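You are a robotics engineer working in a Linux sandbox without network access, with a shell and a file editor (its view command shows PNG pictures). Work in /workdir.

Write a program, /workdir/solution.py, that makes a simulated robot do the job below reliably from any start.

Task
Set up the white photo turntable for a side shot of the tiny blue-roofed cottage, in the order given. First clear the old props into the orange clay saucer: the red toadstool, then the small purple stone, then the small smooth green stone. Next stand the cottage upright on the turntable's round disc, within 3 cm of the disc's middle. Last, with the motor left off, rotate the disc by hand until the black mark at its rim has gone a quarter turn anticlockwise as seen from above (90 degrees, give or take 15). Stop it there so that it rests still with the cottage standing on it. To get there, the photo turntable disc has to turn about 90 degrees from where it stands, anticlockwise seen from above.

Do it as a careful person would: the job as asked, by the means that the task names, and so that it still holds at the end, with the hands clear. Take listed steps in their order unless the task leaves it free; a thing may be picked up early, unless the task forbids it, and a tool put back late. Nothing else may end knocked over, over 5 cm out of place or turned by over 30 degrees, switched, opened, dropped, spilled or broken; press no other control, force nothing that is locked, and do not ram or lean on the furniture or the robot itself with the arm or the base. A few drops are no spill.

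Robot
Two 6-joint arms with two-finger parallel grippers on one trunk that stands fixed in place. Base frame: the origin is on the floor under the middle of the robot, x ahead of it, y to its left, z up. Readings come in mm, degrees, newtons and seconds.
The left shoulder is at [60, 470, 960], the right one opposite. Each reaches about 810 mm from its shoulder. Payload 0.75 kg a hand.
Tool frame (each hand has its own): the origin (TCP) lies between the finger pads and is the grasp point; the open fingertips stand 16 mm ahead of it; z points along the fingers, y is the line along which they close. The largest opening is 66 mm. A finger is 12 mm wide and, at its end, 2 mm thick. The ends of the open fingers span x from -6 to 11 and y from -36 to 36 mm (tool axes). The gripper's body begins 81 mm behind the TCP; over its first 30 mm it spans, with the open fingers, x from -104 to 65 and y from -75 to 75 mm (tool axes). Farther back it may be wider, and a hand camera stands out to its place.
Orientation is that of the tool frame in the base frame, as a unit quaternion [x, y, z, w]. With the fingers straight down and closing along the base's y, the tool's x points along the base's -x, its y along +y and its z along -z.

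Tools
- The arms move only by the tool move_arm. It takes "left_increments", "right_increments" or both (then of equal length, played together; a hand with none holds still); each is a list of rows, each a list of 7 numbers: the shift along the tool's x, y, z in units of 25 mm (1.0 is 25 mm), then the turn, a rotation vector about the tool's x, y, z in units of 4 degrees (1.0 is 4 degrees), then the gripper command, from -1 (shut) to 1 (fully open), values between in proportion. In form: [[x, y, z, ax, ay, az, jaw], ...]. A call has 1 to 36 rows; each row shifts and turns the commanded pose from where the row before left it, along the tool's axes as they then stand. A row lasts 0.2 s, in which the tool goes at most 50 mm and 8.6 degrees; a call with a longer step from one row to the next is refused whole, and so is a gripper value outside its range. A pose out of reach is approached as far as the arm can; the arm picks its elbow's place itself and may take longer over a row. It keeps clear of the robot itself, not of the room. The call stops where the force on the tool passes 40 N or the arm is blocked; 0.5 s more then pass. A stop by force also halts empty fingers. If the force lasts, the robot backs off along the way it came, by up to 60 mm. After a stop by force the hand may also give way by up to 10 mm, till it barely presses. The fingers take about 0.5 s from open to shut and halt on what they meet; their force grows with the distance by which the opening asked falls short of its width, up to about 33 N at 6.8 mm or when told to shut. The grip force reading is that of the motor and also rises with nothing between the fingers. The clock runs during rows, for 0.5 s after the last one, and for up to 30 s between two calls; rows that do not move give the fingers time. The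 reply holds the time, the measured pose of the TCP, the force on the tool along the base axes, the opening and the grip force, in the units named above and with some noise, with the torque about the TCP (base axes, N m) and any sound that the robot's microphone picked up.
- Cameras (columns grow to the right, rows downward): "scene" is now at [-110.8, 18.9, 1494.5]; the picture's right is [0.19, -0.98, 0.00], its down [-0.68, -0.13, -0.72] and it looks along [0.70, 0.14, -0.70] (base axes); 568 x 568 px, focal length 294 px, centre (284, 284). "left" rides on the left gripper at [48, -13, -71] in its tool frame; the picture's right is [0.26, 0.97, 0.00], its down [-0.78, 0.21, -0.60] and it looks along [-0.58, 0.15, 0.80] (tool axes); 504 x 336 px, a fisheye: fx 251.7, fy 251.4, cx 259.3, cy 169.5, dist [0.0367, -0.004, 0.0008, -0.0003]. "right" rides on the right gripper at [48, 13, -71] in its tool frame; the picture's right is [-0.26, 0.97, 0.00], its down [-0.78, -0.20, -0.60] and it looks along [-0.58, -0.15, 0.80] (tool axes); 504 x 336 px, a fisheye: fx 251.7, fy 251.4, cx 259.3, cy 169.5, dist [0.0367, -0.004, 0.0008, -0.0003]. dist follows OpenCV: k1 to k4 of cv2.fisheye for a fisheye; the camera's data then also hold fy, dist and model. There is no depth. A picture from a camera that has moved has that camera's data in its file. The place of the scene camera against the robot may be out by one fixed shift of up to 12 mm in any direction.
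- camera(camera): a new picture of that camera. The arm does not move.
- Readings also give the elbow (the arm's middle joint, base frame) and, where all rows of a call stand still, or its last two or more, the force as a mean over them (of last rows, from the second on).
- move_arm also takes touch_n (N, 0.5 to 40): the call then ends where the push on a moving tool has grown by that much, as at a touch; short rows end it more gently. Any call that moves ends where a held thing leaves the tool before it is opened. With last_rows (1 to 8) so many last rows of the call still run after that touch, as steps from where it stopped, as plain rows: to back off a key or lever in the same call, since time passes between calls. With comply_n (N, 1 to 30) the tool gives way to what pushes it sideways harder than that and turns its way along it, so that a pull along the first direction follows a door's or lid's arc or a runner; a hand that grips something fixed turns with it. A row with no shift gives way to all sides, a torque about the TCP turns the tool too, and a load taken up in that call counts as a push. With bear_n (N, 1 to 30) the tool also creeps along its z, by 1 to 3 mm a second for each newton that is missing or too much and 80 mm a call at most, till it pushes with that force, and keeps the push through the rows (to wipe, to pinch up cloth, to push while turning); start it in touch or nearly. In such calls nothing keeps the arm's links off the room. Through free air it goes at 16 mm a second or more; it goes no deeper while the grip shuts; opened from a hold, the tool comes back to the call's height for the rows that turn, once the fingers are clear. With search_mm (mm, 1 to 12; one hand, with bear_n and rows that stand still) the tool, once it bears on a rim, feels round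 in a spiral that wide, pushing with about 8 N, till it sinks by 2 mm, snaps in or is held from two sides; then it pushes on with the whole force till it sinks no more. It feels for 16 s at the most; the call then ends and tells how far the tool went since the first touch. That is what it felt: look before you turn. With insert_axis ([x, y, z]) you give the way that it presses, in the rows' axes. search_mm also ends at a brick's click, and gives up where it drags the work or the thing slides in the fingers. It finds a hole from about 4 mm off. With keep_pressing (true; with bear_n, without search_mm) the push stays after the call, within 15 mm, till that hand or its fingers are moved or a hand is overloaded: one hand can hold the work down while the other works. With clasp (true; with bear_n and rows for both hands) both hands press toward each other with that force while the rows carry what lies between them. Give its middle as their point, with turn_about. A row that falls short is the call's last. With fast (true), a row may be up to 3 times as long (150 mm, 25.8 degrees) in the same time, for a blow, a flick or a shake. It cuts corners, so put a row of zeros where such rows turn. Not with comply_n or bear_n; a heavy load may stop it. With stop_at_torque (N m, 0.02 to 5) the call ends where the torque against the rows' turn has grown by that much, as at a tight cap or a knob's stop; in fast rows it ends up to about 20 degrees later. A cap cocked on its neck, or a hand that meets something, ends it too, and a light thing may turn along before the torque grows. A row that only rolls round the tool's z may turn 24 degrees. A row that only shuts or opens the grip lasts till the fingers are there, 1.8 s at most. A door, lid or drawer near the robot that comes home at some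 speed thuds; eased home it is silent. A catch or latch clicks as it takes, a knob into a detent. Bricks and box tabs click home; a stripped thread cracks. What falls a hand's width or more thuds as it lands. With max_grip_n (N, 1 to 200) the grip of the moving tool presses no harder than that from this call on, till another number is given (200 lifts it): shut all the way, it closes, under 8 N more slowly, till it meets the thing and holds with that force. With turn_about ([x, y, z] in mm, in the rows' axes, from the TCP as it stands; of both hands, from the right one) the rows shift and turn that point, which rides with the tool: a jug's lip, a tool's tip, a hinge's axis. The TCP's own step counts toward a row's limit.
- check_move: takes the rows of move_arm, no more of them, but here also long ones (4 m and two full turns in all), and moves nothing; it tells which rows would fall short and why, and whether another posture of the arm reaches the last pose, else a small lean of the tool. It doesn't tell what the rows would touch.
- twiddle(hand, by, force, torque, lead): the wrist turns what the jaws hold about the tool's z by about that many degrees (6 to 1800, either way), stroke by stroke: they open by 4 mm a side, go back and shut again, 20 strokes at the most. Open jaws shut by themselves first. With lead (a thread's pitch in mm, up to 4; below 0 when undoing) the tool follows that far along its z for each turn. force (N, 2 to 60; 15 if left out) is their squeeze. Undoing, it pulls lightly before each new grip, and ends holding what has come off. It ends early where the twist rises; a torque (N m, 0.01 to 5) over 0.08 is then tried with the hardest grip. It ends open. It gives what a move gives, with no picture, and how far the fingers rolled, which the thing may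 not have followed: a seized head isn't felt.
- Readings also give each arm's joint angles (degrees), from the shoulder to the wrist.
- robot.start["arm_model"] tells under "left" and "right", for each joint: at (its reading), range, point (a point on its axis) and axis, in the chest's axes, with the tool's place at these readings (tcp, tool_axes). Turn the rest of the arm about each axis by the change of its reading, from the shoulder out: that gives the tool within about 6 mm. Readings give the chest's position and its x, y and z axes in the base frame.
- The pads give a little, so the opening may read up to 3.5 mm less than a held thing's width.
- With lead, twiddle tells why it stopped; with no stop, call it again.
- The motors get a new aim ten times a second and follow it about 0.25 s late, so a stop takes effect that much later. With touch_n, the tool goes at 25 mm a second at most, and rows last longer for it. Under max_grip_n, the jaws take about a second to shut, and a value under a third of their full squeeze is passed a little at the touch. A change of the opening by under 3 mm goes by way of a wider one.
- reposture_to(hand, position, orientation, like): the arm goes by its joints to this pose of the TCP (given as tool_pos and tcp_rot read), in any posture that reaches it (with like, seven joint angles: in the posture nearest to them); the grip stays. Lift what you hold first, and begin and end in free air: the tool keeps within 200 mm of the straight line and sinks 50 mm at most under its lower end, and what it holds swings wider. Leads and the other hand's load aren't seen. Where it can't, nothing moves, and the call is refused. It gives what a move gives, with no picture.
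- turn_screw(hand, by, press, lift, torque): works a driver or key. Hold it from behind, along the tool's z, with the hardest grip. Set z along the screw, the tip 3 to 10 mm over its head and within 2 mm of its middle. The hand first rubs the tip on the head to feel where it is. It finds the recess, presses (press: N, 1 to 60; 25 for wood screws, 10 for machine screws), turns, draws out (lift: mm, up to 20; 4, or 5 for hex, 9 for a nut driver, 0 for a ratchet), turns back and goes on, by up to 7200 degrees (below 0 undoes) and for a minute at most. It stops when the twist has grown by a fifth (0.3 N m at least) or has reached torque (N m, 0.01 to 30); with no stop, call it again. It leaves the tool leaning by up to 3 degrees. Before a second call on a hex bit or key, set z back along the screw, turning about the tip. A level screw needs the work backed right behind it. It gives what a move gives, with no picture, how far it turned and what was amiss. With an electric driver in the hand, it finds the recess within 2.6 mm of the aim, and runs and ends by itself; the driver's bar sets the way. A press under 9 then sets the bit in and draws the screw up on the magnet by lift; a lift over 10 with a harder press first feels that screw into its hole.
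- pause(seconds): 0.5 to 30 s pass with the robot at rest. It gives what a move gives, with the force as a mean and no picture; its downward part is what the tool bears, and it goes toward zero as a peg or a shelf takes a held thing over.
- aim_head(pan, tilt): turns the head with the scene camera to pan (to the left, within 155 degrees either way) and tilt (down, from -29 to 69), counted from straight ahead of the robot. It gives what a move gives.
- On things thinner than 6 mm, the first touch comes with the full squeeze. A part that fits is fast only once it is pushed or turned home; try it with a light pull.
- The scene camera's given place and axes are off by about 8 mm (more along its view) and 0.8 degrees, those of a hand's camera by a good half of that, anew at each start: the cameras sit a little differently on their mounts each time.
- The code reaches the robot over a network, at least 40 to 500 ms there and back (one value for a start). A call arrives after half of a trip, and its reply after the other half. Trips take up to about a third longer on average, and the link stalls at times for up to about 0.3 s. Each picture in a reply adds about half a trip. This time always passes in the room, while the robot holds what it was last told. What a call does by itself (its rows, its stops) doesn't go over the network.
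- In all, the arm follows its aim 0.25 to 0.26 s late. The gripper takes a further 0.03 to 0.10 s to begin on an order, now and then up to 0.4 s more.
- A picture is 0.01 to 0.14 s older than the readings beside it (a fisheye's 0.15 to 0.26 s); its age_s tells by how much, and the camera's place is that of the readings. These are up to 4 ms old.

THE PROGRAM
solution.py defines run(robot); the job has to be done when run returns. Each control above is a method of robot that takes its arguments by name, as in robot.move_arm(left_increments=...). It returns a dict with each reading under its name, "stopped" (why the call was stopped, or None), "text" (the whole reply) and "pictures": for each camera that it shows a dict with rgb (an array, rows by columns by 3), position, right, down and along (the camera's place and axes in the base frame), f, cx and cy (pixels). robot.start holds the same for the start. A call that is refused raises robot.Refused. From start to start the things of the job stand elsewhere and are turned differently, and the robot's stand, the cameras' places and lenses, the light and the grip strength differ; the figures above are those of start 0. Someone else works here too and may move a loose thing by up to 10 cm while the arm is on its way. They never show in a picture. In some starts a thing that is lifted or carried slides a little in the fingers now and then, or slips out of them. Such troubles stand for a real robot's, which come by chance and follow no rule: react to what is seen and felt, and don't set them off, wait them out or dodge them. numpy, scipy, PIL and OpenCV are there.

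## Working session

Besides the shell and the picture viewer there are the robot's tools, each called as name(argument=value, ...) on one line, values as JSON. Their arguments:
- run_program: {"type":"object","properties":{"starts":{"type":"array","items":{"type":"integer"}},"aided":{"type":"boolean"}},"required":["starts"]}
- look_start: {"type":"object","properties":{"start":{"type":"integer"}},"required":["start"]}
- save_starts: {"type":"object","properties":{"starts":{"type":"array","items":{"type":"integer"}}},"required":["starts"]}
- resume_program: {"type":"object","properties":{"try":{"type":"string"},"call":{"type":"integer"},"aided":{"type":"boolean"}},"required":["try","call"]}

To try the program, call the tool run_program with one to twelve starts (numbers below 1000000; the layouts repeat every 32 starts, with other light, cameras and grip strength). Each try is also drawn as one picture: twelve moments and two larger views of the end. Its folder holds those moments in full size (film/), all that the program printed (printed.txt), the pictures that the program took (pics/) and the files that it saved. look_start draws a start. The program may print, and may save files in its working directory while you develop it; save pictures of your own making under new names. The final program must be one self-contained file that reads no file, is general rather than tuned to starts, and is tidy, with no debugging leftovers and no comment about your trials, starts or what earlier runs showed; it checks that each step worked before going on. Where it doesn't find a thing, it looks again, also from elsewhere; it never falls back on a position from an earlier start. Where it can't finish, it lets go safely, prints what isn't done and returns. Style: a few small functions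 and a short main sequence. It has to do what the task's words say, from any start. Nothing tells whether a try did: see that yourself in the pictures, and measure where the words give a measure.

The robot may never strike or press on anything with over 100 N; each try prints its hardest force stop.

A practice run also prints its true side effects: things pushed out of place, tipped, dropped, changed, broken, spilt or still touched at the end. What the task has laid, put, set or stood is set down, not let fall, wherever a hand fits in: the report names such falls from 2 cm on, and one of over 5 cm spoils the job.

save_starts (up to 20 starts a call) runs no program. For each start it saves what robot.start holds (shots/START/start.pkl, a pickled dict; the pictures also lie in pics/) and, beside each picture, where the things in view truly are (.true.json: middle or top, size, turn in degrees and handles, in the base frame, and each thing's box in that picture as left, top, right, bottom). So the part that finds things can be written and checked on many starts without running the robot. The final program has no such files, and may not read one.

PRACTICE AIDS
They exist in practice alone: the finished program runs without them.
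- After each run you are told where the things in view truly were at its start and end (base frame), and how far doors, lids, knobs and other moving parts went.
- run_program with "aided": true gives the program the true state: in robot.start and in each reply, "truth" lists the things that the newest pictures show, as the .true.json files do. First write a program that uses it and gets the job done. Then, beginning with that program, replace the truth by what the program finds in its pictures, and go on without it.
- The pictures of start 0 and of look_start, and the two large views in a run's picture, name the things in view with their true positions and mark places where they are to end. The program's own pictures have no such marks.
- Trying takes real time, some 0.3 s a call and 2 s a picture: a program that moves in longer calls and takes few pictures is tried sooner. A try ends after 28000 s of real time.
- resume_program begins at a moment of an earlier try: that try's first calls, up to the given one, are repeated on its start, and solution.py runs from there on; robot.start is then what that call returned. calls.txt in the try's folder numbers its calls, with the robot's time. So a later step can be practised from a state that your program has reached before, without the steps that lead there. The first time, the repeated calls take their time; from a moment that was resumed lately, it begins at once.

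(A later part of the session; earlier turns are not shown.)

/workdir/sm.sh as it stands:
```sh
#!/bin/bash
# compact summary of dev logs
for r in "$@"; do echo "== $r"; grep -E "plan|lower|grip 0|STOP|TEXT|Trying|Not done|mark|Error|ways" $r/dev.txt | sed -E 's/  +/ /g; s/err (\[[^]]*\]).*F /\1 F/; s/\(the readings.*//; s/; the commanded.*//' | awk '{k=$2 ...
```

run_program(starts=[159,155,140,141,129,130,131,134], aided=true)

```text
start 159: the program ran to its end; ended at 451 s after 289 calls; force stops 0; side effects: none; picture: runs/014_start159/film.png
truly, at the start (base frame, mm): clay toadstool middle [670.0, 135.0, 1002.0], turned -1.0 degrees; clay saucer middle [450.0, -90.0, 889.0], turned 83.0 degrees; tumbled amethyst middle [627.0, 191.0, 997.0], turned -152.0 degrees; tumbled jade middle [484.0, -251.0, 889.0], turned -62.0 degrees; tiny cottage middle [632.0, -213.0, 898.0], turned -175.0 degrees; turntable disc top [590.0, 170.0, 988.0], turned -90.0 degrees; photo turntable disc middle [590.0, 170.0, 982.0], turned to -0.0 degrees (shut 0.0, open 360.0); twine reel crank middle [540.0, 630.0, 1045.0], turned to -0.0 degrees (shut 0.0, open 360.0); fern leaf middle [470.0, 750.0, 881.0], turned -180.0 degrees; clip jar clip middle [474.0, -410.0, 1047.0], turned to 0.0 degrees (shut 0.0, open 150.0); clip jar lid middle [529.0, -410.0, 1052.0], turned to -0.0 degrees (shut 0.0, open 220.0); flower press crank middle [561.0, 950.0, 1108.0], turned to 0.0 degrees (shut 0.0, open 720.0)
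truly, at the end (base frame, mm): clay toadstool middle [449.0, -105.0, 898.0], turned 8.0 degrees; clay saucer middle [439.0, -91.0, 889.0], turned 82.0 degrees; tumbled amethyst middle [439.0, -76.0, 893.0], turned -74.0 degrees; tumbled jade middle [422.0, -96.0, 894.0], turned -132.0 degrees; tiny cottage middle [599.0, 177.0, 1006.0], turned -48.0 degrees; turntable disc top [590.0, 170.0, 988.0], turned 0.0 degrees; photo turntable disc middle [590.0, 170.0, 982.0], turned to 89.6 degrees (shut 0.0, open 360.0); clip jar clip middle [474.0, -570.0, 1047.0], turned to 0.0 degrees (shut 0.0, open 150.0); clip jar lid middle [529.0, -570.0, 1052.0], turned to -0.0 degrees (shut 0.0, open 220.0); twine reel crank middle [540.0, 630.0, 1045.0], turned to -0.0 degrees (shut 0.0, open 360.0); clip jar clip middle [474.0, -410.0, 1047.0], turned to 0.0 degrees (shut 0.0, open 150.0); clip jar lid middle [529.0, -410.0, 1052.0], turned to -0.0 degrees (shut 0.0, open 220.0); clip jar middle [530.0, -570.0, 962.0], turned -90.0 degrees; small spray bottle trigger middle [639.0, -630.0, 1060.0], turned to -0.0 degrees (shut 0.0, open 20.0); clip jar middle [530.0, -410.0, 962.0], turned -90.0 degrees; fern leaf middle [470.0, 750.0, 881.0], turned -180.0 degrees
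truly, parts that move: photo turntable disc turns from 0 (shut) to 360 (open) degrees: -0 at the start, -0.1 to 89.6 on the way, 89.6 at the end; twine reel crank turns from 0 (shut) to 360 (open) degrees: -0 at the start, -0 to -0 on the way, -0 at the end; clip jar clip turns from 0 (shut) to 150 (open) degrees: 0 at the start, 0 to 0 on the way, 0 at the end; clip jar lid turns from 0 (shut) to 220 (open) degrees: -0 at the start, -0 to -0 on the way, -0 at the end; flower press crank turns from 0 (shut) to 720 (open) degrees: 0 at the start, 0 to 0 on the way, 0 at the end; clip jar lid turns from 0 (shut) to 220 (open) degrees: -0 at the start, -0 to -0 on the way, -0 at the end; clip jar lid turns from 0 (shut) to 220 (open) degrees: -0 at the start, -0 to -0 on the way, -0 at the end; small spray bottle trigger turns from 0 (shut) to 20 (open) degrees: -0 at the start, -0 to -0 on the way, -0 at the end

start 155: the program ran to its end; ended at 389 s after 262 calls; force stops 0; side effects: none; picture: runs/014_start155/film.png
truly, at the start (base frame, mm): clay toadstool middle [581.0, 338.0, 1002.0], turned -13.0 degrees; clay saucer middle [478.0, -120.0, 889.0], turned -18.0 degrees; tumbled amethyst middle [573.0, 274.0, 997.0], turned 11.0 degrees; tumbled jade middle [568.0, -46.0, 889.0], turned -17.0 degrees; tiny cottage middle [472.0, 18.0, 898.0], turned -4.0 degrees; turntable disc top [540.0, 270.0, 988.0], turned -90.0 degrees; photo turntable disc middle [540.0, 270.0, 982.0], turned to 0.0 degrees (shut 0.0, open 360.0); clip jar clip middle [448.0, -430.0, 1047.0], turned to 0.0 degrees (shut 0.0, open 150.0); clip jar lid middle [503.0, -430.0, 1052.0], turned to -0.0 degrees (shut 0.0, open 220.0); clip jar clip middle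 [448.0, -270.0, 1047.0], turned to 0.0 degrees (shut 0.0, open 150.0); twine reel crank middle [490.0, 730.0, 1045.0], turned to -0.0 degrees (shut 0.0, open 360.0); clip jar middle [504.0, -430.0, 962.0], turned -90.0 degrees; clip jar lid middle [503.0, -270.0, 1052.0], turned to -0.0 degrees (shut 0.0, open 220.0); small spray bottle trigger middle [613.0, -490.0, 1060.0], turned to -0.0 degrees (shut 0.0, open 20.0); clip jar middle [504.0, -270.0, 962.0], turned -90.0 degrees; fern leaf middle [420.0, 850.0, 881.0], turned -180.0 degrees
truly, at the end (base frame, mm): clay toadstool middle [477.0, -122.0, 898.0], turned -87.0 degrees; clay saucer middle [465.0, -129.0, 889.0], turned -19.0 degrees; tumbled amethyst middle [446.0, -122.0, 893.0], turned 163.0 degrees; tumbled jade middle [463.0, -144.0, 893.0], turned 45.0 degrees; tiny cottage middle [538.0, 271.0, 1006.0], turned 79.0 degrees; turntable disc top [540.0, 270.0, 988.0], turned 4.0 degrees; photo turntable disc middle [540.0, 270.0, 982.0], turned to 93.7 degrees (shut 0.0, open 360.0); clip jar clip middle [448.0, -430.0, 1047.0], turned to 0.0 degrees (shut 0.0, open 150.0); twine reel crank middle [490.0, 730.0, 1045.0], turned to -0.0 degrees (shut 0.0, open 360.0); clip jar lid middle [503.0, -430.0, 1052.0], turned to -0.0 degrees (shut 0.0, open 220.0); small spray bottle trigger middle [613.0, -490.0, 1060.0], turned to -0.0 degrees (shut 0.0, open 20.0); photo turntable switch middle [377.0, 370.0, 932.0], turned to 0.0 degrees (shut 0.0, open 90.0); clip jar middle [504.0, -430.0, 962.0], turned -90.0 degrees; clip jar clip middle [448.0, -270.0, 1047.0], turned to 0.0 degrees (shut 0.0, open 150.0); clip jar lid middle [503.0, -270.0, 1052.0], turned to -0.0 degrees (shut 0.0, open 220.0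)
truly, parts that move: photo turntable disc turns from 0 (shut) to 360 (open) degrees: 0 at the start, -15.2 to 93.7 on the way, 93.7 at the end; clip jar clip turns from 0 (shut) to 150 (open) degrees: 0 at the start, 0 to 0 on the way, 0 at the end; clip jar lid turns from 0 (shut) to 220 (open) degrees: -0 at the start, -0 to -0 on the way, -0 at the end; clip jar clip turns from 0 (shut) to 150 (open) degrees: 0 at the start, 0 to 0 on the way, 0 at the end; twine reel crank turns from 0 (shut) to 360 (open) degrees: -0 at the start, -0 to -0 on the way, -0 at the end; clip jar lid turns from 0 (shut) to 220 (open) degrees: -0 at the start, -0 to -0 on the way, -0 at the end; small spray bottle trigger turns from 0 (shut) to 20 (open) degrees: -0 at the start, -0 to -0 on the way, -0 at the end; photo turntable switch turns from 0 (shut) to 90 (open) degrees: 0 at the start, 0 to 0 on the way, 0 at the end

start 140: the program ran to its end; ended at 606 s after 315 calls; force stops 0; side effects: none; picture: runs/014_start140/film.png
truly, at the start (base frame, mm): clay toadstool middle [465.0, 258.0, 1002.0], turned 138.0 degrees; clay saucer middle [400.0, -56.0, 889.0], turned -24.0 degrees; tumbled amethyst middle [472.0, 335.0, 997.0], turned 167.0 degrees; tumbled jade middle [421.0, 73.0, 889.0], turned 17.0 degrees; tiny cottage middle [585.0, 84.0, 898.0], turned -114.0 degrees; turntable disc top [440.0, 320.0, 988.0], turned -90.0 degrees; photo turntable disc middle [440.0, 320.0, 982.0], turned to 0.0 degrees (shut 0.0, open 360.0); clip jar clip middle [324.0, -415.0, 1047.0], turned to 0.0 degrees (shut 0.0, open 150.0); clip jar lid middle [379.0, -415.0, 1052.0], turned to -0.0 degrees (shut 0.0, open 220.0); small spray bottle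 trigger middle [489.0, -475.0, 1060.0], turned to -0.0 degrees (shut 0.0, open 20.0); clip jar middle [380.0, -415.0, 962.0], turned -90.0 degrees; clip jar clip middle [324.0, -255.0, 1047.0], turned to 0.0 degrees (shut 0.0, open 150.0); clip jar lid middle [379.0, -255.0, 1052.0], turned to -0.0 degrees (shut 0.0, open 220.0); small spray bottle middle [520.0, -475.0, 992.0], turned 0.0 degrees; clip jar middle [380.0, -255.0, 962.0], turned -90.0 degrees; photo turntable switch middle [277.0, 420.0, 932.0], turned to 0.0 degrees (shut 0.0, open 90.0)
truly, at the end (base frame, mm): clay toadstool middle [415.0, -62.0, 898.0], turned 124.0 degrees; clay saucer middle [401.0, -51.0, 889.0], turned -22.0 degrees; tumbled amethyst middle [399.0, -31.0, 893.0], turned 105.0 degrees; tumbled jade middle [382.0, -63.0, 898.0], turned 31.0 degrees; tiny cottage middle [438.0, 318.0, 1006.0], turned -16.0 degrees; turntable disc top [440.0, 320.0, 988.0], turned 1.0 degrees; photo turntable disc middle [440.0, 320.0, 982.0], turned to 91.5 degrees (shut 0.0, open 360.0); clip jar clip middle [324.0, -415.0, 1047.0], turned to 0.0 degrees (shut 0.0, open 150.0); clip jar lid middle [379.0, -415.0, 1052.0], turned to -0.0 degrees (shut 0.0, open 220.0); small spray bottle trigger middle [489.0, -475.0, 1060.0], turned to -0.0 degrees (shut 0.0, open 20.0); twine reel crank middle [390.0, 780.0, 1045.0], turned to -0.0 degrees (shut 0.0, open 360.0); clip jar middle [380.0, -415.0, 962.0], turned -90.0 degrees; photo turntable switch middle [277.0, 420.0, 932.0], turned to 0.0 degrees (shut 0.0, open 90.0); small spray bottle middle [520.0, -475.0, 992.0], turned 0.0 degrees; clip jar lid middle [379.0, -255.0, 1052.0], turned to -0.0 degrees (shut 0.0, open 220.0)
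truly, parts that move: photo turntable disc turns from 0 (shut) to 360 (open) degrees: 0 at the start, -0.6 to 92.5 on the way, 91.5 at the end; clip jar clip turns from 0 (shut) to 150 (open) degrees: 0 at the start, 0 to 0 on the way, 0 at the end; clip jar lid turns from 0 (shut) to 220 (open) degrees: -0 at the start, -0 to -0 on the way, -0 at the end; small spray bottle trigger turns from 0 (shut) to 20 (open) degrees: -0 at the start, -0 to -0 on the way, -0 at the end; clip jar clip turns from 0 (shut) to 150 (open) degrees: 0 at the start, 0 to 0 on the way, 0 at the end; clip jar lid turns from 0 (shut) to 220 (open) degrees: -0 at the start, -0 to -0 on the way, -0 at the end; photo turntable switch turns from 0 (shut) to 90 (open) degrees: 0 at the start, 0 to 0 on the way, 0 at the end; twine reel crank turns from 0 (shut) to 360 (open) degrees: -0 at the start, -0 to -0 on the way, -0 at the end
Trying again: the cottage is not where it was
Trying again: the fingers missed the cottage
Trying again: the fingers missed the cottage
Trying again: the cottage is not where it was
Trying again: the cottage is not where it was
Trying again: the cottage is not where it was
Trying again: the cottage is not where it was

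start 141: the program ran to its end; ended at 324 s after 229 calls; force stops 0; side effects: none; picture: runs/014_start141/film.png
truly, at the start (base frame, mm): clay toadstool middle [534.0, 57.0, 1002.0], turned -8.0 degrees; clay saucer middle [365.0, -165.0, 889.0], turned 53.0 degrees; tumbled amethyst middle [425.0, 113.0, 997.0], turned 114.0 degrees; tumbled jade middle [493.0, -352.0, 889.0], turned 30.0 degrees; tiny cottage middle [556.0, -287.0, 898.0], turned -29.0 degrees; turntable disc top [490.0, 70.0, 988.0], turned -90.0 degrees; photo turntable disc middle [490.0, 70.0, 982.0], turned to -0.0 degrees (shut 0.0, open 360.0); twine reel crank middle [440.0, 530.0, 1045.0], turned to -0.0 degrees (shut 0.0, open 360.0); clip jar clip middle [374.0, -486.0, 1047.0], turned to 0.0 degrees (shut 0.0, open 150.0); clip jar lid middle [429.0, -486.0, 1052.0], turned to -0.0 degrees (shut 0.0, open 220.0); fern leaf middle [370.0, 650.0, 881.0], turned -180.0 degrees; clip jar middle [430.0, -486.0, 962.0], turned -90.0 degrees; photo turntable switch middle [327.0, 170.0, 932.0], turned to 0.0 degrees (shut 0.0, open 90.0); fern leaf middle [510.0, 650.0, 881.0], turned 180.0 degrees; flower press crank middle [461.0, 850.0, 1108.0], turned to 0.0 degrees (shut 0.0, open 720.0); moss cushion middle [560.0, -400.0, 893.0]
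truly, at the end (base frame, mm): clay toadstool middle [382.0, -164.0, 898.0], turned -50.0 degrees; clay saucer middle [362.0, -165.0, 889.0], turned 55.0 degrees; tumbled amethyst middle [351.0, -151.0, 893.0], turned 179.0 degrees; tumbled jade middle [356.0, -181.0, 893.0], turned 70.0 degrees; tiny cottage middle [492.0, 70.0, 1006.0], turned 136.0 degrees; turntable disc top [490.0, 70.0, 988.0], turned 1.0 degrees; photo turntable disc middle [490.0, 70.0, 982.0], turned to 90.6 degrees (shut 0.0, open 360.0); clip jar clip middle [374.0, -646.0, 1047.0], turned to 0.0 degrees (shut 0.0, open 150.0); clip jar clip middle [374.0, -486.0, 1047.0], turned to 0.0 degrees (shut 0.0, open 150.0); clip jar lid middle [429.0, -646.0, 1052.0], turned to -0.0 degrees (shut 0.0, open 220.0); clip jar lid middle [429.0, -486.0, 1052.0], turned to -0.0 degrees (shut 0.0, open 220.0); twine reel crank middle [440.0, 530.0, 1045.0], turned to -0.0 degrees (shut 0.0, open 360.0); small spray bottle trigger middle [539.0, -706.0, 1060.0], turned to -0.0 degrees (shut 0.0, open 20.0); clip jar middle [430.0, -646.0, 962.0], turned -90.0 degrees; clip jar middle [430.0, -486.0, 962.0], turned -90.0 degrees; fern leaf middle [370.0, 650.0, 881.0], turned -180.0 degrees
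truly, parts that move: photo turntable disc turns from 0 (shut) to 360 (open) degrees: -0 at the start, -0.4 to 90.6 on the way, 90.6 at the end; twine reel crank turns from 0 (shut) to 360 (open) degrees: -0 at the start, -0 to -0 on the way, -0 at the end; clip jar clip turns from 0 (shut) to 150 (open) degrees: 0 at the start, 0 to 0 on the way, 0 at the end; clip jar lid turns from 0 (shut) to 220 (open) degrees: -0 at the start, -0 to -0 on the way, -0 at the end; photo turntable switch turns from 0 (shut) to 90 (open) degrees: 0 at the start, 0 to 0 on the way, 0 at the end; flower press crank turns from 0 (shut) to 720 (open) degrees: 0 at the start, 0 to 0 on the way, 0 at the end; flower press platen slides from 0 (shut) to 36 (open) mm: 0 at the start, 0 to 0 on the way, 0 at the end; clip jar clip turns from 0 (shut) to 150 (open) degrees: 0 at the start, 0 to 0 on the way, 0 at the end

start 129: the program ran to its end; ended at 344 s after 229 calls; force stops 0; side effects: none; picture: runs/014_start129/film.png
truly, at the start (base frame, mm): clay toadstool middle [511.0, 256.0, 1002.0], turned 110.0 degrees; clay saucer middle [370.0, 34.0, 889.0], turned -11.0 degrees; tumbled amethyst middle [436.0, 224.0, 997.0], turned 53.0 degrees; tumbled jade middle [464.0, 35.0, 889.0], turned 128.0 degrees; tiny cottage middle [511.0, -27.0, 898.0], turned -139.0 degrees; turntable disc top [490.0, 270.0, 988.0], turned -90.0 degrees; photo turntable disc middle [490.0, 270.0, 982.0], turned to 0.0 degrees (shut 0.0, open 360.0); clip jar clip middle [374.0, -400.0, 1047.0], turned to 0.0 degrees (shut 0.0, open 150.0); clip jar lid middle [429.0, -400.0, 1052.0], turned to -0.0 degrees (shut 0.0, open 220.0); photo turntable switch middle [327.0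, 370.0, 932.0], turned to 0.0 degrees (shut 0.0, open 90.0); small spray bottle trigger middle [539.0, -460.0, 1060.0], turned to -0.0 degrees (shut 0.0, open 20.0); clip jar middle [430.0, -400.0, 962.0], turned -90.0 degrees; clip jar clip middle [374.0, -240.0, 1047.0], turned to 0.0 degrees (shut 0.0, open 150.0); clip jar lid middle [429.0, -240.0, 1052.0], turned to -0.0 degrees (shut 0.0, open 220.0); small spray bottle middle [570.0, -460.0, 992.0], turned 0.0 degrees; clip jar middle [430.0, -240.0, 962.0], turned -90.0 degrees
truly, at the end (base frame, mm): clay toadstool middle [378.0, 45.0, 898.0], turned 92.0 degrees; clay saucer middle [363.0, 40.0, 889.0], turned -11.0 degrees; tumbled amethyst middle [352.0, 58.0, 893.0], turned 87.0 degrees; tumbled jade middle [376.0, 15.0, 900.0], turned 123.0 degrees; tiny cottage middle [487.0, 266.0, 1006.0], turned -46.0 degrees; turntable disc top [490.0, 270.0, 988.0], turned 0.0 degrees; photo turntable disc middle [490.0, 270.0, 982.0], turned to 90.2 degrees (shut 0.0, open 360.0); clip jar clip middle [374.0, -400.0, 1047.0], turned to 0.0 degrees (shut 0.0, open 150.0); twine reel crank middle [440.0, 730.0, 1045.0], turned to -0.0 degrees (shut 0.0, open 360.0); clip jar lid middle [429.0, -400.0, 1052.0], turned to -0.0 degrees (shut 0.0, open 220.0); small spray bottle trigger middle [539.0, -460.0, 1060.0], turned to -0.0 degrees (shut 0.0, open 20.0); clip jar middle [430.0, -400.0, 962.0], turned -90.0 degrees; photo turntable switch middle [327.0, 370.0, 932.0], turned to 0.0 degrees (shut 0.0, open 90.0); clip jar clip middle [374.0, -240.0, 1047.0], turned to 0.0 degrees (shut 0.0, open 150.0); clip jar lid middle [429.0, -240.0, 1052.0], turned to -0.0 degrees (shut 0.0, open 220.0); small spray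 bottle middle [570.0, -460.0, 992.0], turned 0.0 degrees
truly, parts that move: photo turntable disc turns from 0 (shut) to 360 (open) degrees: 0 at the start, -0.4 to 90.6 on the way, 90.2 at the end; clip jar clip turns from 0 (shut) to 150 (open) degrees: 0 at the start, 0 to 0 on the way, 0 at the end; clip jar lid turns from 0 (shut) to 220 (open) degrees: -0 at the start, -0 to -0 on the way, -0 at the end; photo turntable switch turns from 0 (shut) to 90 (open) degrees: 0 at the start, 0 to 0 on the way, 0 at the end; small spray bottle trigger turns from 0 (shut) to 20 (open) degrees: -0 at the start, -0 to -0 on the way, -0 at the end; clip jar clip turns from 0 (shut) to 150 (open) degrees: 0 at the start, 0 to 0 on the way, 0 at the end; clip jar lid turns from 0 (shut) to 220 (open) degrees: -0 at the start, -0 to -0 on the way, -0 at the end; twine reel crank turns from 0 (shut) to 360 (open) degrees: -0 at the start, -0 to -0 on the way, -0 at the end
Trying again: the fingers missed the green stone

start 130: the program ran to its end; ended at 398 s after 254 calls; force stops 0; side effects: none; picture: runs/014_start130/film.png
truly, at the start (base frame, mm): clay toadstool middle [545.0, 248.0, 1002.0], turned 47.0 degrees; clay saucer middle [397.0, -112.0, 889.0], turned -168.0 degrees; tumbled amethyst middle [569.0, 177.0, 997.0], turned -30.0 degrees; tumbled jade middle [524.0, -245.0, 889.0], turned -38.0 degrees; tiny cottage middle [510.0, -126.0, 898.0], turned -133.0 degrees; turntable disc top [540.0, 220.0, 988.0], turned -90.0 degrees; photo turntable disc middle [540.0, 220.0, 982.0], turned to -0.0 degrees (shut 0.0, open 360.0); twine reel crank middle [490.0, 680.0, 1045.0], turned to -0.0 degrees (shut 0.0, open 360.0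); clip jar lid middle [480.0, -357.0, 1052.0], turned to -0.0 degrees (shut 0.0, open 220.0); fern leaf middle [420.0, 800.0, 881.0], turned -180.0 degrees; clip jar middle [480.0, -357.0, 962.0], turned -90.0 degrees; photo turntable switch middle [377.0, 320.0, 932.0], turned to 0.0 degrees (shut 0.0, open 90.0); flower press crank middle [511.0, 1000.0, 1108.0], turned to 0.0 degrees (shut 0.0, open 720.0); fern leaf middle [560.0, 800.0, 881.0], turned -180.0 degrees
truly, at the end (base frame, mm): clay toadstool middle [404.0, -124.0, 898.0], turned 61.0 degrees; clay saucer middle [394.0, -113.0, 889.0], turned -168.0 degrees; tumbled amethyst middle [391.0, -93.0, 893.0], turned -86.0 degrees; tumbled jade middle [377.0, -116.0, 893.0], turned 24.0 degrees; tiny cottage middle [540.0, 221.0, 1006.0], turned 58.0 degrees; turntable disc top [540.0, 220.0, 988.0], turned -1.0 degrees; photo turntable disc middle [540.0, 220.0, 982.0], turned to 89.0 degrees (shut 0.0, open 360.0); clip jar clip middle [424.0, -517.0, 1047.0], turned to 0.0 degrees (shut 0.0, open 150.0); clip jar lid middle [480.0, -517.0, 1052.0], turned to -0.0 degrees (shut 0.0, open 220.0); twine reel crank middle [490.0, 680.0, 1045.0], turned to -0.0 degrees (shut 0.0, open 360.0); clip jar clip middle [424.0, -357.0, 1047.0], turned to 0.0 degrees (shut 0.0, open 150.0); small spray bottle trigger middle [589.0, -577.0, 1060.0], turned to -0.0 degrees (shut 0.0, open 20.0); clip jar lid middle [480.0, -357.0, 1052.0], turned to -0.0 degrees (shut 0.0, open 220.0); clip jar middle [480.0, -517.0, 962.0], turned -90.0 degrees; photo turntable switch middle [377.0, 320.0, 932.0], turned to 0.0 degrees (shut 0.0, open 90.0); clip jar middle [480.0, -357.0, 962.0], turned -90.0 degrees
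truly, parts that move: photo turntable disc turns from 0 (shut) to 360 (open) degrees: -0 at the start, -0 to 89.1 on the way, 89 at the end; twine reel crank turns from 0 (shut) to 360 (open) degrees: -0 at the start, -0 to -0 on the way, -0 at the end; clip jar lid turns from 0 (shut) to 220 (open) degrees: -0 at the start, -0 to -0 on the way, -0 at the end; photo turntable switch turns from 0 (shut) to 90 (open) degrees: 0 at the start, 0 to 0 on the way, 0 at the end; flower press crank turns from 0 (shut) to 720 (open) degrees: 0 at the start, 0 to 0 on the way, 0 at the end; small spray bottle trigger turns from 0 (shut) to 20 (open) degrees: -0 at the start, -0 to -0 on the way, -0 at the end; clip jar lid turns from 0 (shut) to 220 (open) degrees: -0 at the start, -0 to -0 on the way, -0 at the end; clip jar lid turns from 0 (shut) to 220 (open) degrees: -0 at the start, -0 to -0 on the way, -0 at the end

start 131: the program ran to its end; ended at 201 s after 120 calls; force stops 9, the hardest at 48 N; side effects: none; picture: runs/014_start131/film.png
truly, at the start (base frame, mm): clay toadstool middle [466.0, 89.0, 1002.0], turned 65.0 degrees; clay saucer middle [357.0, -157.0, 889.0], turned 160.0 degrees; tumbled amethyst middle [392.0, 175.0, 997.0], turned -10.0 degrees; tumbled jade middle [316.0, -254.0, 889.0], turned 104.0 degrees; tiny cottage middle [456.0, -143.0, 898.0], turned 33.0 degrees; turntable disc top [440.0, 120.0, 988.0], turned -90.0 degrees; photo turntable disc middle [440.0, 120.0, 982.0], turned to 0.0 degrees (shut 0.0, open 360.0); twine reel crank middle [390.0, 580.0, 1045.0], turned to -0.0 degrees (shut 0.0, open 360.0); clip jar clip middle [324.0, -399.0, 1047.0], turned to 0.0 degrees (shut 0.0, open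 150.0); clip jar lid middle [379.0, -399.0, 1052.0], turned to -0.0 degrees (shut 0.0, open 220.0); fern leaf middle [320.0, 700.0, 881.0], turned -180.0 degrees; flower press crank middle [411.0, 900.0, 1108.0], turned to 0.0 degrees (shut 0.0, open 720.0); clip jar middle [380.0, -399.0, 962.0], turned -90.0 degrees; fern leaf middle [460.0, 700.0, 881.0], turned 180.0 degrees; flower press platen middle [460.0, 900.0, 973.0], slid to 0.0 (shut 0.0, open 36.0); moss cushion middle [510.0, -350.0, 893.0]
truly, at the end (base frame, mm): clay toadstool middle [372.0, -151.0, 898.0], turned 4.0 degrees; clay saucer middle [352.0, -154.0, 889.0], turned 160.0 degrees; tumbled amethyst middle [344.0, -136.0, 893.0], turned -83.0 degrees; tumbled jade middle [316.0, -254.0, 889.0], turned 104.0 degrees; tiny cottage middle [456.0, -143.0, 898.0], turned 33.0 degrees; turntable disc top [440.0, 120.0, 988.0], turned -92.0 degrees; photo turntable disc middle [440.0, 120.0, 982.0], turned to -1.6 degrees (shut 0.0, open 360.0); clip jar clip middle [324.0, -559.0, 1047.0], turned to 0.0 degrees (shut 0.0, open 150.0); pipettes drawer middle [389.0, -225.0, 736.0], slid to 0.0 (shut 0.0, open 270.0); clip jar lid middle [379.0, -559.0, 1052.0], turned to -0.0 degrees (shut 0.0, open 220.0); clip jar middle [380.0, -399.0, 962.0], turned -90.0 degrees; tampers drawer middle [389.0, 58.0, 736.0], slid to 0.0 (shut 0.0, open 270.0); moss cushion middle [510.0, -350.0, 893.0]; small spray bottle trigger middle [489.0, -619.0, 1060.0], turned to -0.0 degrees (shut 0.0, open 20.0); clip jar clip middle [324.0, -399.0, 1047.0], turned to 0.0 degrees (shut 0.0, open 150.0); clip jar lid middle [379.0, -399.0, 1052.0], turned to -0.0 degrees (shut 0.0, open 220.0)
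truly, parts that move: photo turntable disc turns from 0 (shut) to 360 (open) degrees: 0 at the start, -1.8 to 0 on the way, -1.6 at the end; twine reel crank turns from 0 (shut) to 360 (open) degrees: -0 at the start, -0 to -0 on the way, -0 at the end; clip jar clip turns from 0 (shut) to 150 (open) degrees: 0 at the start, 0 to 0 on the way, 0 at the end; clip jar lid turns from 0 (shut) to 220 (open) degrees: -0 at the start, -0 to -0 on the way, -0 at the end; flower press crank turns from 0 (shut) to 720 (open) degrees: 0 at the start, 0 to 0 on the way, 0 at the end; flower press platen slides from 0 (shut) to 36 (open) mm: 0 at the start, 0 to 0 on the way, 0 at the end; clip jar clip turns from 0 (shut) to 150 (open) degrees: 0 at the start, 0 to 0 on the way, 0 at the end; clip jar lid turns from 0 (shut) to 220 (open) degrees: -0 at the start, -0 to -0 on the way, -0 at the end
Trying again: the left arm is held up
Not done: the left arm is held up

start 134: the program ran to its end; ended at 284 s after 210 calls; force stops 0; side effects: none; picture: runs/014_start134/film.png
truly, at the start (base frame, mm): clay toadstool middle [577.0, 316.0, 1002.0], turned -73.0 degrees; clay saucer middle [453.0, 38.0, 889.0], turned -164.0 degrees; tumbled amethyst middle [465.0, 372.0, 997.0], turned 7.0 degrees; tumbled jade middle [475.0, -80.0, 889.0], turned 19.0 degrees; tiny cottage middle [551.0, 30.0, 898.0], turned -142.0 degrees; turntable disc top [540.0, 320.0, 988.0], turned -90.0 degrees; photo turntable disc middle [540.0, 320.0, 982.0], turned to 0.0 degrees (shut 0.0, open 360.0); clip jar clip middle [424.0, -413.0, 1047.0], turned to 0.0 degrees (shut 0.0, open 150.0); clip jar lid middle [479.0, -413.0, 1052.0], turned to -0.0 degrees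 (shut 0.0, open 220.0); clip jar middle [480.0, -413.0, 962.0], turned -90.0 degrees; clip jar lid middle [479.0, -253.0, 1052.0], turned to -0.0 degrees (shut 0.0, open 220.0); small spray bottle trigger middle [589.0, -473.0, 1060.0], turned to -0.0 degrees (shut 0.0, open 20.0); twine reel crank middle [490.0, 780.0, 1045.0], turned to -0.0 degrees (shut 0.0, open 360.0); clip jar middle [480.0, -253.0, 962.0], turned -90.0 degrees; small spray bottle middle [620.0, -473.0, 992.0], turned 0.0 degrees; photo turntable switch middle [377.0, 420.0, 932.0], turned to 0.0 degrees (shut 0.0, open 90.0)
truly, at the end (base frame, mm): clay toadstool middle [464.0, 19.0, 898.0], turned -84.0 degrees; clay saucer middle [442.0, 31.0, 889.0], turned -166.0 degrees; tumbled amethyst middle [441.0, 51.0, 893.0], turned -85.0 degrees; tumbled jade middle [429.0, 22.0, 893.0], turned 56.0 degrees; tiny cottage middle [544.0, 316.0, 1006.0], turned 18.0 degrees; turntable disc top [540.0, 320.0, 988.0], turned 3.0 degrees; photo turntable disc middle [540.0, 320.0, 982.0], turned to 92.5 degrees (shut 0.0, open 360.0); clip jar clip middle [424.0, -413.0, 1047.0], turned to 0.0 degrees (shut 0.0, open 150.0); clip jar lid middle [479.0, -413.0, 1052.0], turned to -0.0 degrees (shut 0.0, open 220.0); twine reel crank middle [490.0, 780.0, 1045.0], turned to -0.0 degrees (shut 0.0, open 360.0); small spray bottle trigger middle [589.0, -473.0, 1060.0], turned to -0.0 degrees (shut 0.0, open 20.0); photo turntable switch middle [377.0, 420.0, 932.0], turned to 0.0 degrees (shut 0.0, open 90.0); clip jar middle [480.0, -413.0, 962.0], turned -90.0 degrees; clip jar clip middle [424.0, -253.0, 1047.0], turned to 0.0 degrees (shut 0.0, open 150.0); clip jar lid middle [479.0, -253.0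, 1052.0], turned to -0.0 degrees (shut 0.0, open 220.0)
truly, parts that move: photo turntable disc turns from 0 (shut) to 360 (open) degrees: 0 at the start, -1.8 to 93 on the way, 92.5 at the end; clip jar clip turns from 0 (shut) to 150 (open) degrees: 0 at the start, 0 to 0 on the way, 0 at the end; clip jar lid turns from 0 (shut) to 220 (open) degrees: -0 at the start, -0 to -0 on the way, -0 at the end; clip jar lid turns from 0 (shut) to 220 (open) degrees: -0 at the start, -0 to -0 on the way, -0 at the end; small spray bottle trigger turns from 0 (shut) to 20 (open) degrees: -0 at the start, -0 to -0 on the way, -0 at the end; twine reel crank turns from 0 (shut) to 360 (open) degrees: -0 at the start, -0 to -0 on the way, -0 at the end; photo turntable switch turns from 0 (shut) to 90 (open) degrees: 0 at the start, 0 to 0 on the way, 0 at the end; tampers drawer slides from 0 (shut) to 270 (open) mm: 0 at the start, 0 to 0 on the way, 0 at the end
```

```bash
cd /workdir; ./sm.sh runs/014_start131; tail -30 runs/014_start131/trace.txt | cut -c1-190
```

```text
== runs/014_start131
 84 plan red toadstool 3.7 right 60 [50, 0] 50 [ 381. -157. 884.] 41 107
 107 lower right [-0.9 0.6 0.9] F[11.0, 15.4, 6.0]
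 110 grip 0 25.5 17.6 [ 469.7 88.9 1011.9]
 114 plan red toadstool 1.5 right 60 [50, 0] 50 [ 381. -157. 884.] 40 107
 130 lower right [0.2 1.4 1.5] F[5.1, 11.0, 0.1]
 148 plan purple stone 4.9 left 180 [25, 0] 30 [ 352. -140. 884.] 84 28
 164 lower left [ 0.8 -0.6 0.8] F[8.9, -11.7, 9.2]
 167 grip 0 18.9 19.5 [ 398.2 175.2 1007.2]
 171 plan purple stone 4.4 left 180 [25, 0] 30 [ 352. -140. 884.] 85 28
 183 lower left [ 1. -1.1 3.8] F[12.7, -22.9, 6.5]
 189 STOPPED stopped in row 3 (left hand): the force on the tool passed its limit at 48 N 
 190 STOPPED stopped in row 3 (left hand): the force on the tool passed its limit at 40 N 
 192 STOPPED stopped in row 6 (left hand): the force on the tool passed its limit at 40 N 
 192 Trying again: the left arm is held up
 194 STOPPED stopped in row 3 (left hand): the force on the tool passed its limit at 48 N 
 195 STOPPED stopped in row 5 (left hand): the force on the tool passed its limit at 40 N 
 197 STOPPED stopped in row 4 (left hand): the force on the tool passed its limit at 40 N 
 197 Not done: the left arm is held up
 198 STOPPED stopped in row 3 (left hand): the force on the tool passed its limit at 40 N 
 199 STOPPED stopped in row 4 (left hand): the force on the tool passed its limit at 40 N 
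 201 STOPPED stopped in row 4 (left hand): the force on the tool passed its limit at 40 N 
151.6 l aim [ 24.2 -11.4  62.8   2.2 101.5   0.6] lag [ 0.1 -0.1 -1.  -0.2 -0.2 -0. ] raw [-22.4  74.9] p [ 302.5  583.1 1265.3] F [ -6  -1 -13] w 56.0
156.1 l aim [-52.7  14.6  66.6  21.4  83.9 -49.5] lag [ 0.1 -0.2  0.1  0.2 -0.6  0.2] raw [ 3.5 77.7] p [ 371.9  174.3 1121.9] F [ 3 -2  8] w 56.0
157.3 l aim [-52.4  12.2  77.6  22.2  74.  -53.1] lag [ 0.2 -2.1  0.2  0.3 -0.3 -0.2] raw [ 3.1 88.7] p [ 374.1  173.7 1067. ] F [ 10 -14   6] w 56.0
158.6 l aim [-52.4  12.2  77.6  22.2  74.  -53.1] lag [ 0.1 -2.  -0.1  0.3 -0.2 -0. ] raw [ 3. 89.] p [ 373.8  174.6 1066.2] F [ 10 -15   6] w 56.0
161.0 l aim [-49.7  17.9  79.3  21.5  68.6 -50.7] lag [ 0.2 -0.1 -0.  -0.  -0.2  0.2] raw [ 6.8 90.5] p [ 396.7  173.8 1032.2] F [ 2 -4  7] w 56.0
161.9 l aim [-49.6  16.8  82.   22.1  65.4 -51.8] lag [ 0.2 -1.3  0.   0.1 -0.2 -0.1] raw [ 6.8 93.2] p [ 397.2  173.4 1018.9] F [ 8 -9  5] w 56.0
163.3 l aim [-49.6  16.9  84.3  22.5  62.6 -52.7] lag [ 0.2 -1.1  0.2  0.3 -0.3 -0.1] raw [ 6.8 95.3] p [ 397.1  173.4 1008.9] F [  6 -10   5] w 56.0
164.3 l aim [-49.6  16.8  84.6  22.6  62.3 -52.6] lag [ 0.1 -1.3  0.2  0.1 -0.3 -0.2] raw [ 6.8 95.6] p [ 397.9  174.1 1006.9] F [  9 -12   9] w 56.0
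167.1 l aim [-49.6  16.8  84.6  22.6  62.3 -52.6] lag [ 0.1 -1.1  0.  -0.2 -0.2 -0. ] raw [ 6.7 95.9] p [ 398.2  175.2 1007.2] F [ 4 -4  2] w 18.9
169.1 l aim [-49.8  16.8  78.1  21.8  69.4 -50.4] lag [-0.2 -1.1 -1.2  0.1  0.5 -0. ] raw [ 6.7 90.5] p [ 397.7  175.4 1033.3] F [ -5   6 -10] w 18.9
170.7 l aim [-52.7  11.2  78.2  22.2  73.3 -51.7] lag [-0.2 -2.1 -0.5  0.2 -0.1 -0.2] raw [ 2.1 89.9] p [ 373.2  176.5 1068. ] F [ 0  1 -9] w 18.9
171.9 l aim [-52.4  12.2  78.2  21.9  73.3 -51.5] lag [-0.  -0.9 -0.4  0.1 -0.1 -0.1] raw [ 2.  89.8] p [ 372.7  176.8 1069.4] F [-1  3 -5] w 18.9
175.1 l aim [-62.6  44.7  32.4  -4.9  74.5  14.4] lag [-0.1 -0.5 -0.8 -0.1 -0.   0.1] raw [33.9 44.5] p [ 325.   -74.  1065.4] F [-13  27 -13] w 18.9
176.7 l aim [-62.5  54.3  36.2  -5.6  61.5  16.1] lag [ 0.  -0.2 -0.4 -0.2 -0.1  0.2] raw [43.3 47.8] p [ 344.2 -108.9  961. ] F [ 3 -8  6] w 18.9
179.3 l aim [-63.3  64.8  23.1  -4.8  63.8  14.9] lag [-0.2 -0.2 -1.5  0.3  0.2 -0.3] raw [53.9 35.6] p [ 351.5 -135.2  920.1] F [-17  32  -6] w 18.9
180.3 l aim [-63.3  63.3  26.1  -5.1  61.1  15.4] lag [-0.1 -1.7  0.  -0.1 -0.5 -0.1] raw [53.8 37. ] p [ 352.2 -136.3  914. ] F [ 11 -21   4] w 18.9
181.5 l aim [-63.2  63.2  28.7  -5.4  58.4  15.8] lag [-0.1 -1.8  0.6 -0.1 -0.7  0.1] raw [53.7 39.5] p [ 352.5 -137.6  903.9] F [ 14 -26   8] w 18.9
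182.5 l aim [-63.2  63.2  28.9  -5.3  58.3  15.7] lag [-0.1 -1.5  0.2  0.1 -0.2 -0. ] raw [53.6 39.7] p [ 352.6 -137.9  903.9] F [ 14 -28   8] w 18.9
183.4 l aim [-63.3  63.   29.5  -5.1  57.9  15.7] lag [-0.2 -1.7  0.6  0.3 -0.4 -0.1] raw [53.6 39.8] p [ 352.6 -138.1  903.9] F [ 13 -23   6] w 18.9
185.1 l aim [-63.3  63.   29.5  -5.1  57.9  15.7] lag [-0.1 -1.6  0.4 -0.1 -0.2  0.3] raw [53.5 40. ] p [ 352.7 -137.8  903.7] F [  7 -12   3] w 29.7
187.2 l aim [-63.2  62.8  22.8  -4.5  63.7  14.5] lag [ 0.1 -2.3 -0.1  0.2 -0.3 -0.3] raw [53.8 34.3] p [ 351.9 -138.6  929.4] F [-9 18 -7] w 29.7
188.9 l aim [-63.2  61.1  29.4  -5.   60.5  15.1] lag [0. 0. 0. 0. 0. 0.] raw [50.1 40.2] p [ 349.4 -132.8  937.1] F [-4  5  1] w 29.7
190.2 l aim [-63.2  60.9  31.   -5.8  58.9  15.2] lag [0. 0. 0. 0. 0. 0.] raw [49.6 42.3] p [ 348.1 -133.3  931.8] F [-13  25 -10] w 29.7
192.2 l aim [-63.2  60.7  31.3  -5.8  58.8  15.1] lag [0. 0. 0. 0. 0. 0.] raw [49.4 42.5] p [ 347.6 -133.3  933.3] F [-13  24  -9] w 29.7
193.6 l aim [-63.3  60.6  31.2  -5.7  59.   15.1] lag [0. 0. 0. 0. 0. 0.] raw [49.4 42.3] p [ 346.7 -133.2  933.6] F [-11  21  -9] w 29.7
195.2 l aim [-63.4  60.6  30.8  -5.7  59.6  14.9] lag [0. 0. 0. 0. 0. 0.] raw [49.5 41.9] p [ 345.5 -133.1  935.2] F [-8 16 -8] w 29.7
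196.7 l aim [-63.4  60.7  30.6  -5.7  59.9  14.9] lag [0. 0. 0. 0. 0. 0.] raw [49.4 41.9] p [ 345.4 -133.1  935.3] F [-10  17  -8] w 29.7
197.9 l aim [-63.4  60.5  31.   -5.7  59.6  14.8] lag [0. 0. 0. 0. 0. 0.] raw [49.3 42.1] p [ 345.2 -132.8  936. ] F [-9 17 -9] w 29.7
199.4 l aim [-63.4  60.5  30.9  -5.8  59.7  14.8] lag [0. 0. 0. 0. 0. 0.] raw [49.3 42. ] p [ 344.8 -132.9  936.1] F [-9 18 -9] w 29.7
200.9 l aim [-63.4  60.3  31.2  -5.9  59.4  14.9] lag [0. 0. 0. 0. 0. 0.] raw [49.2 42.1] p [ 344.6 -133.   936.4] F [-11  18  -9] w 29.7
```

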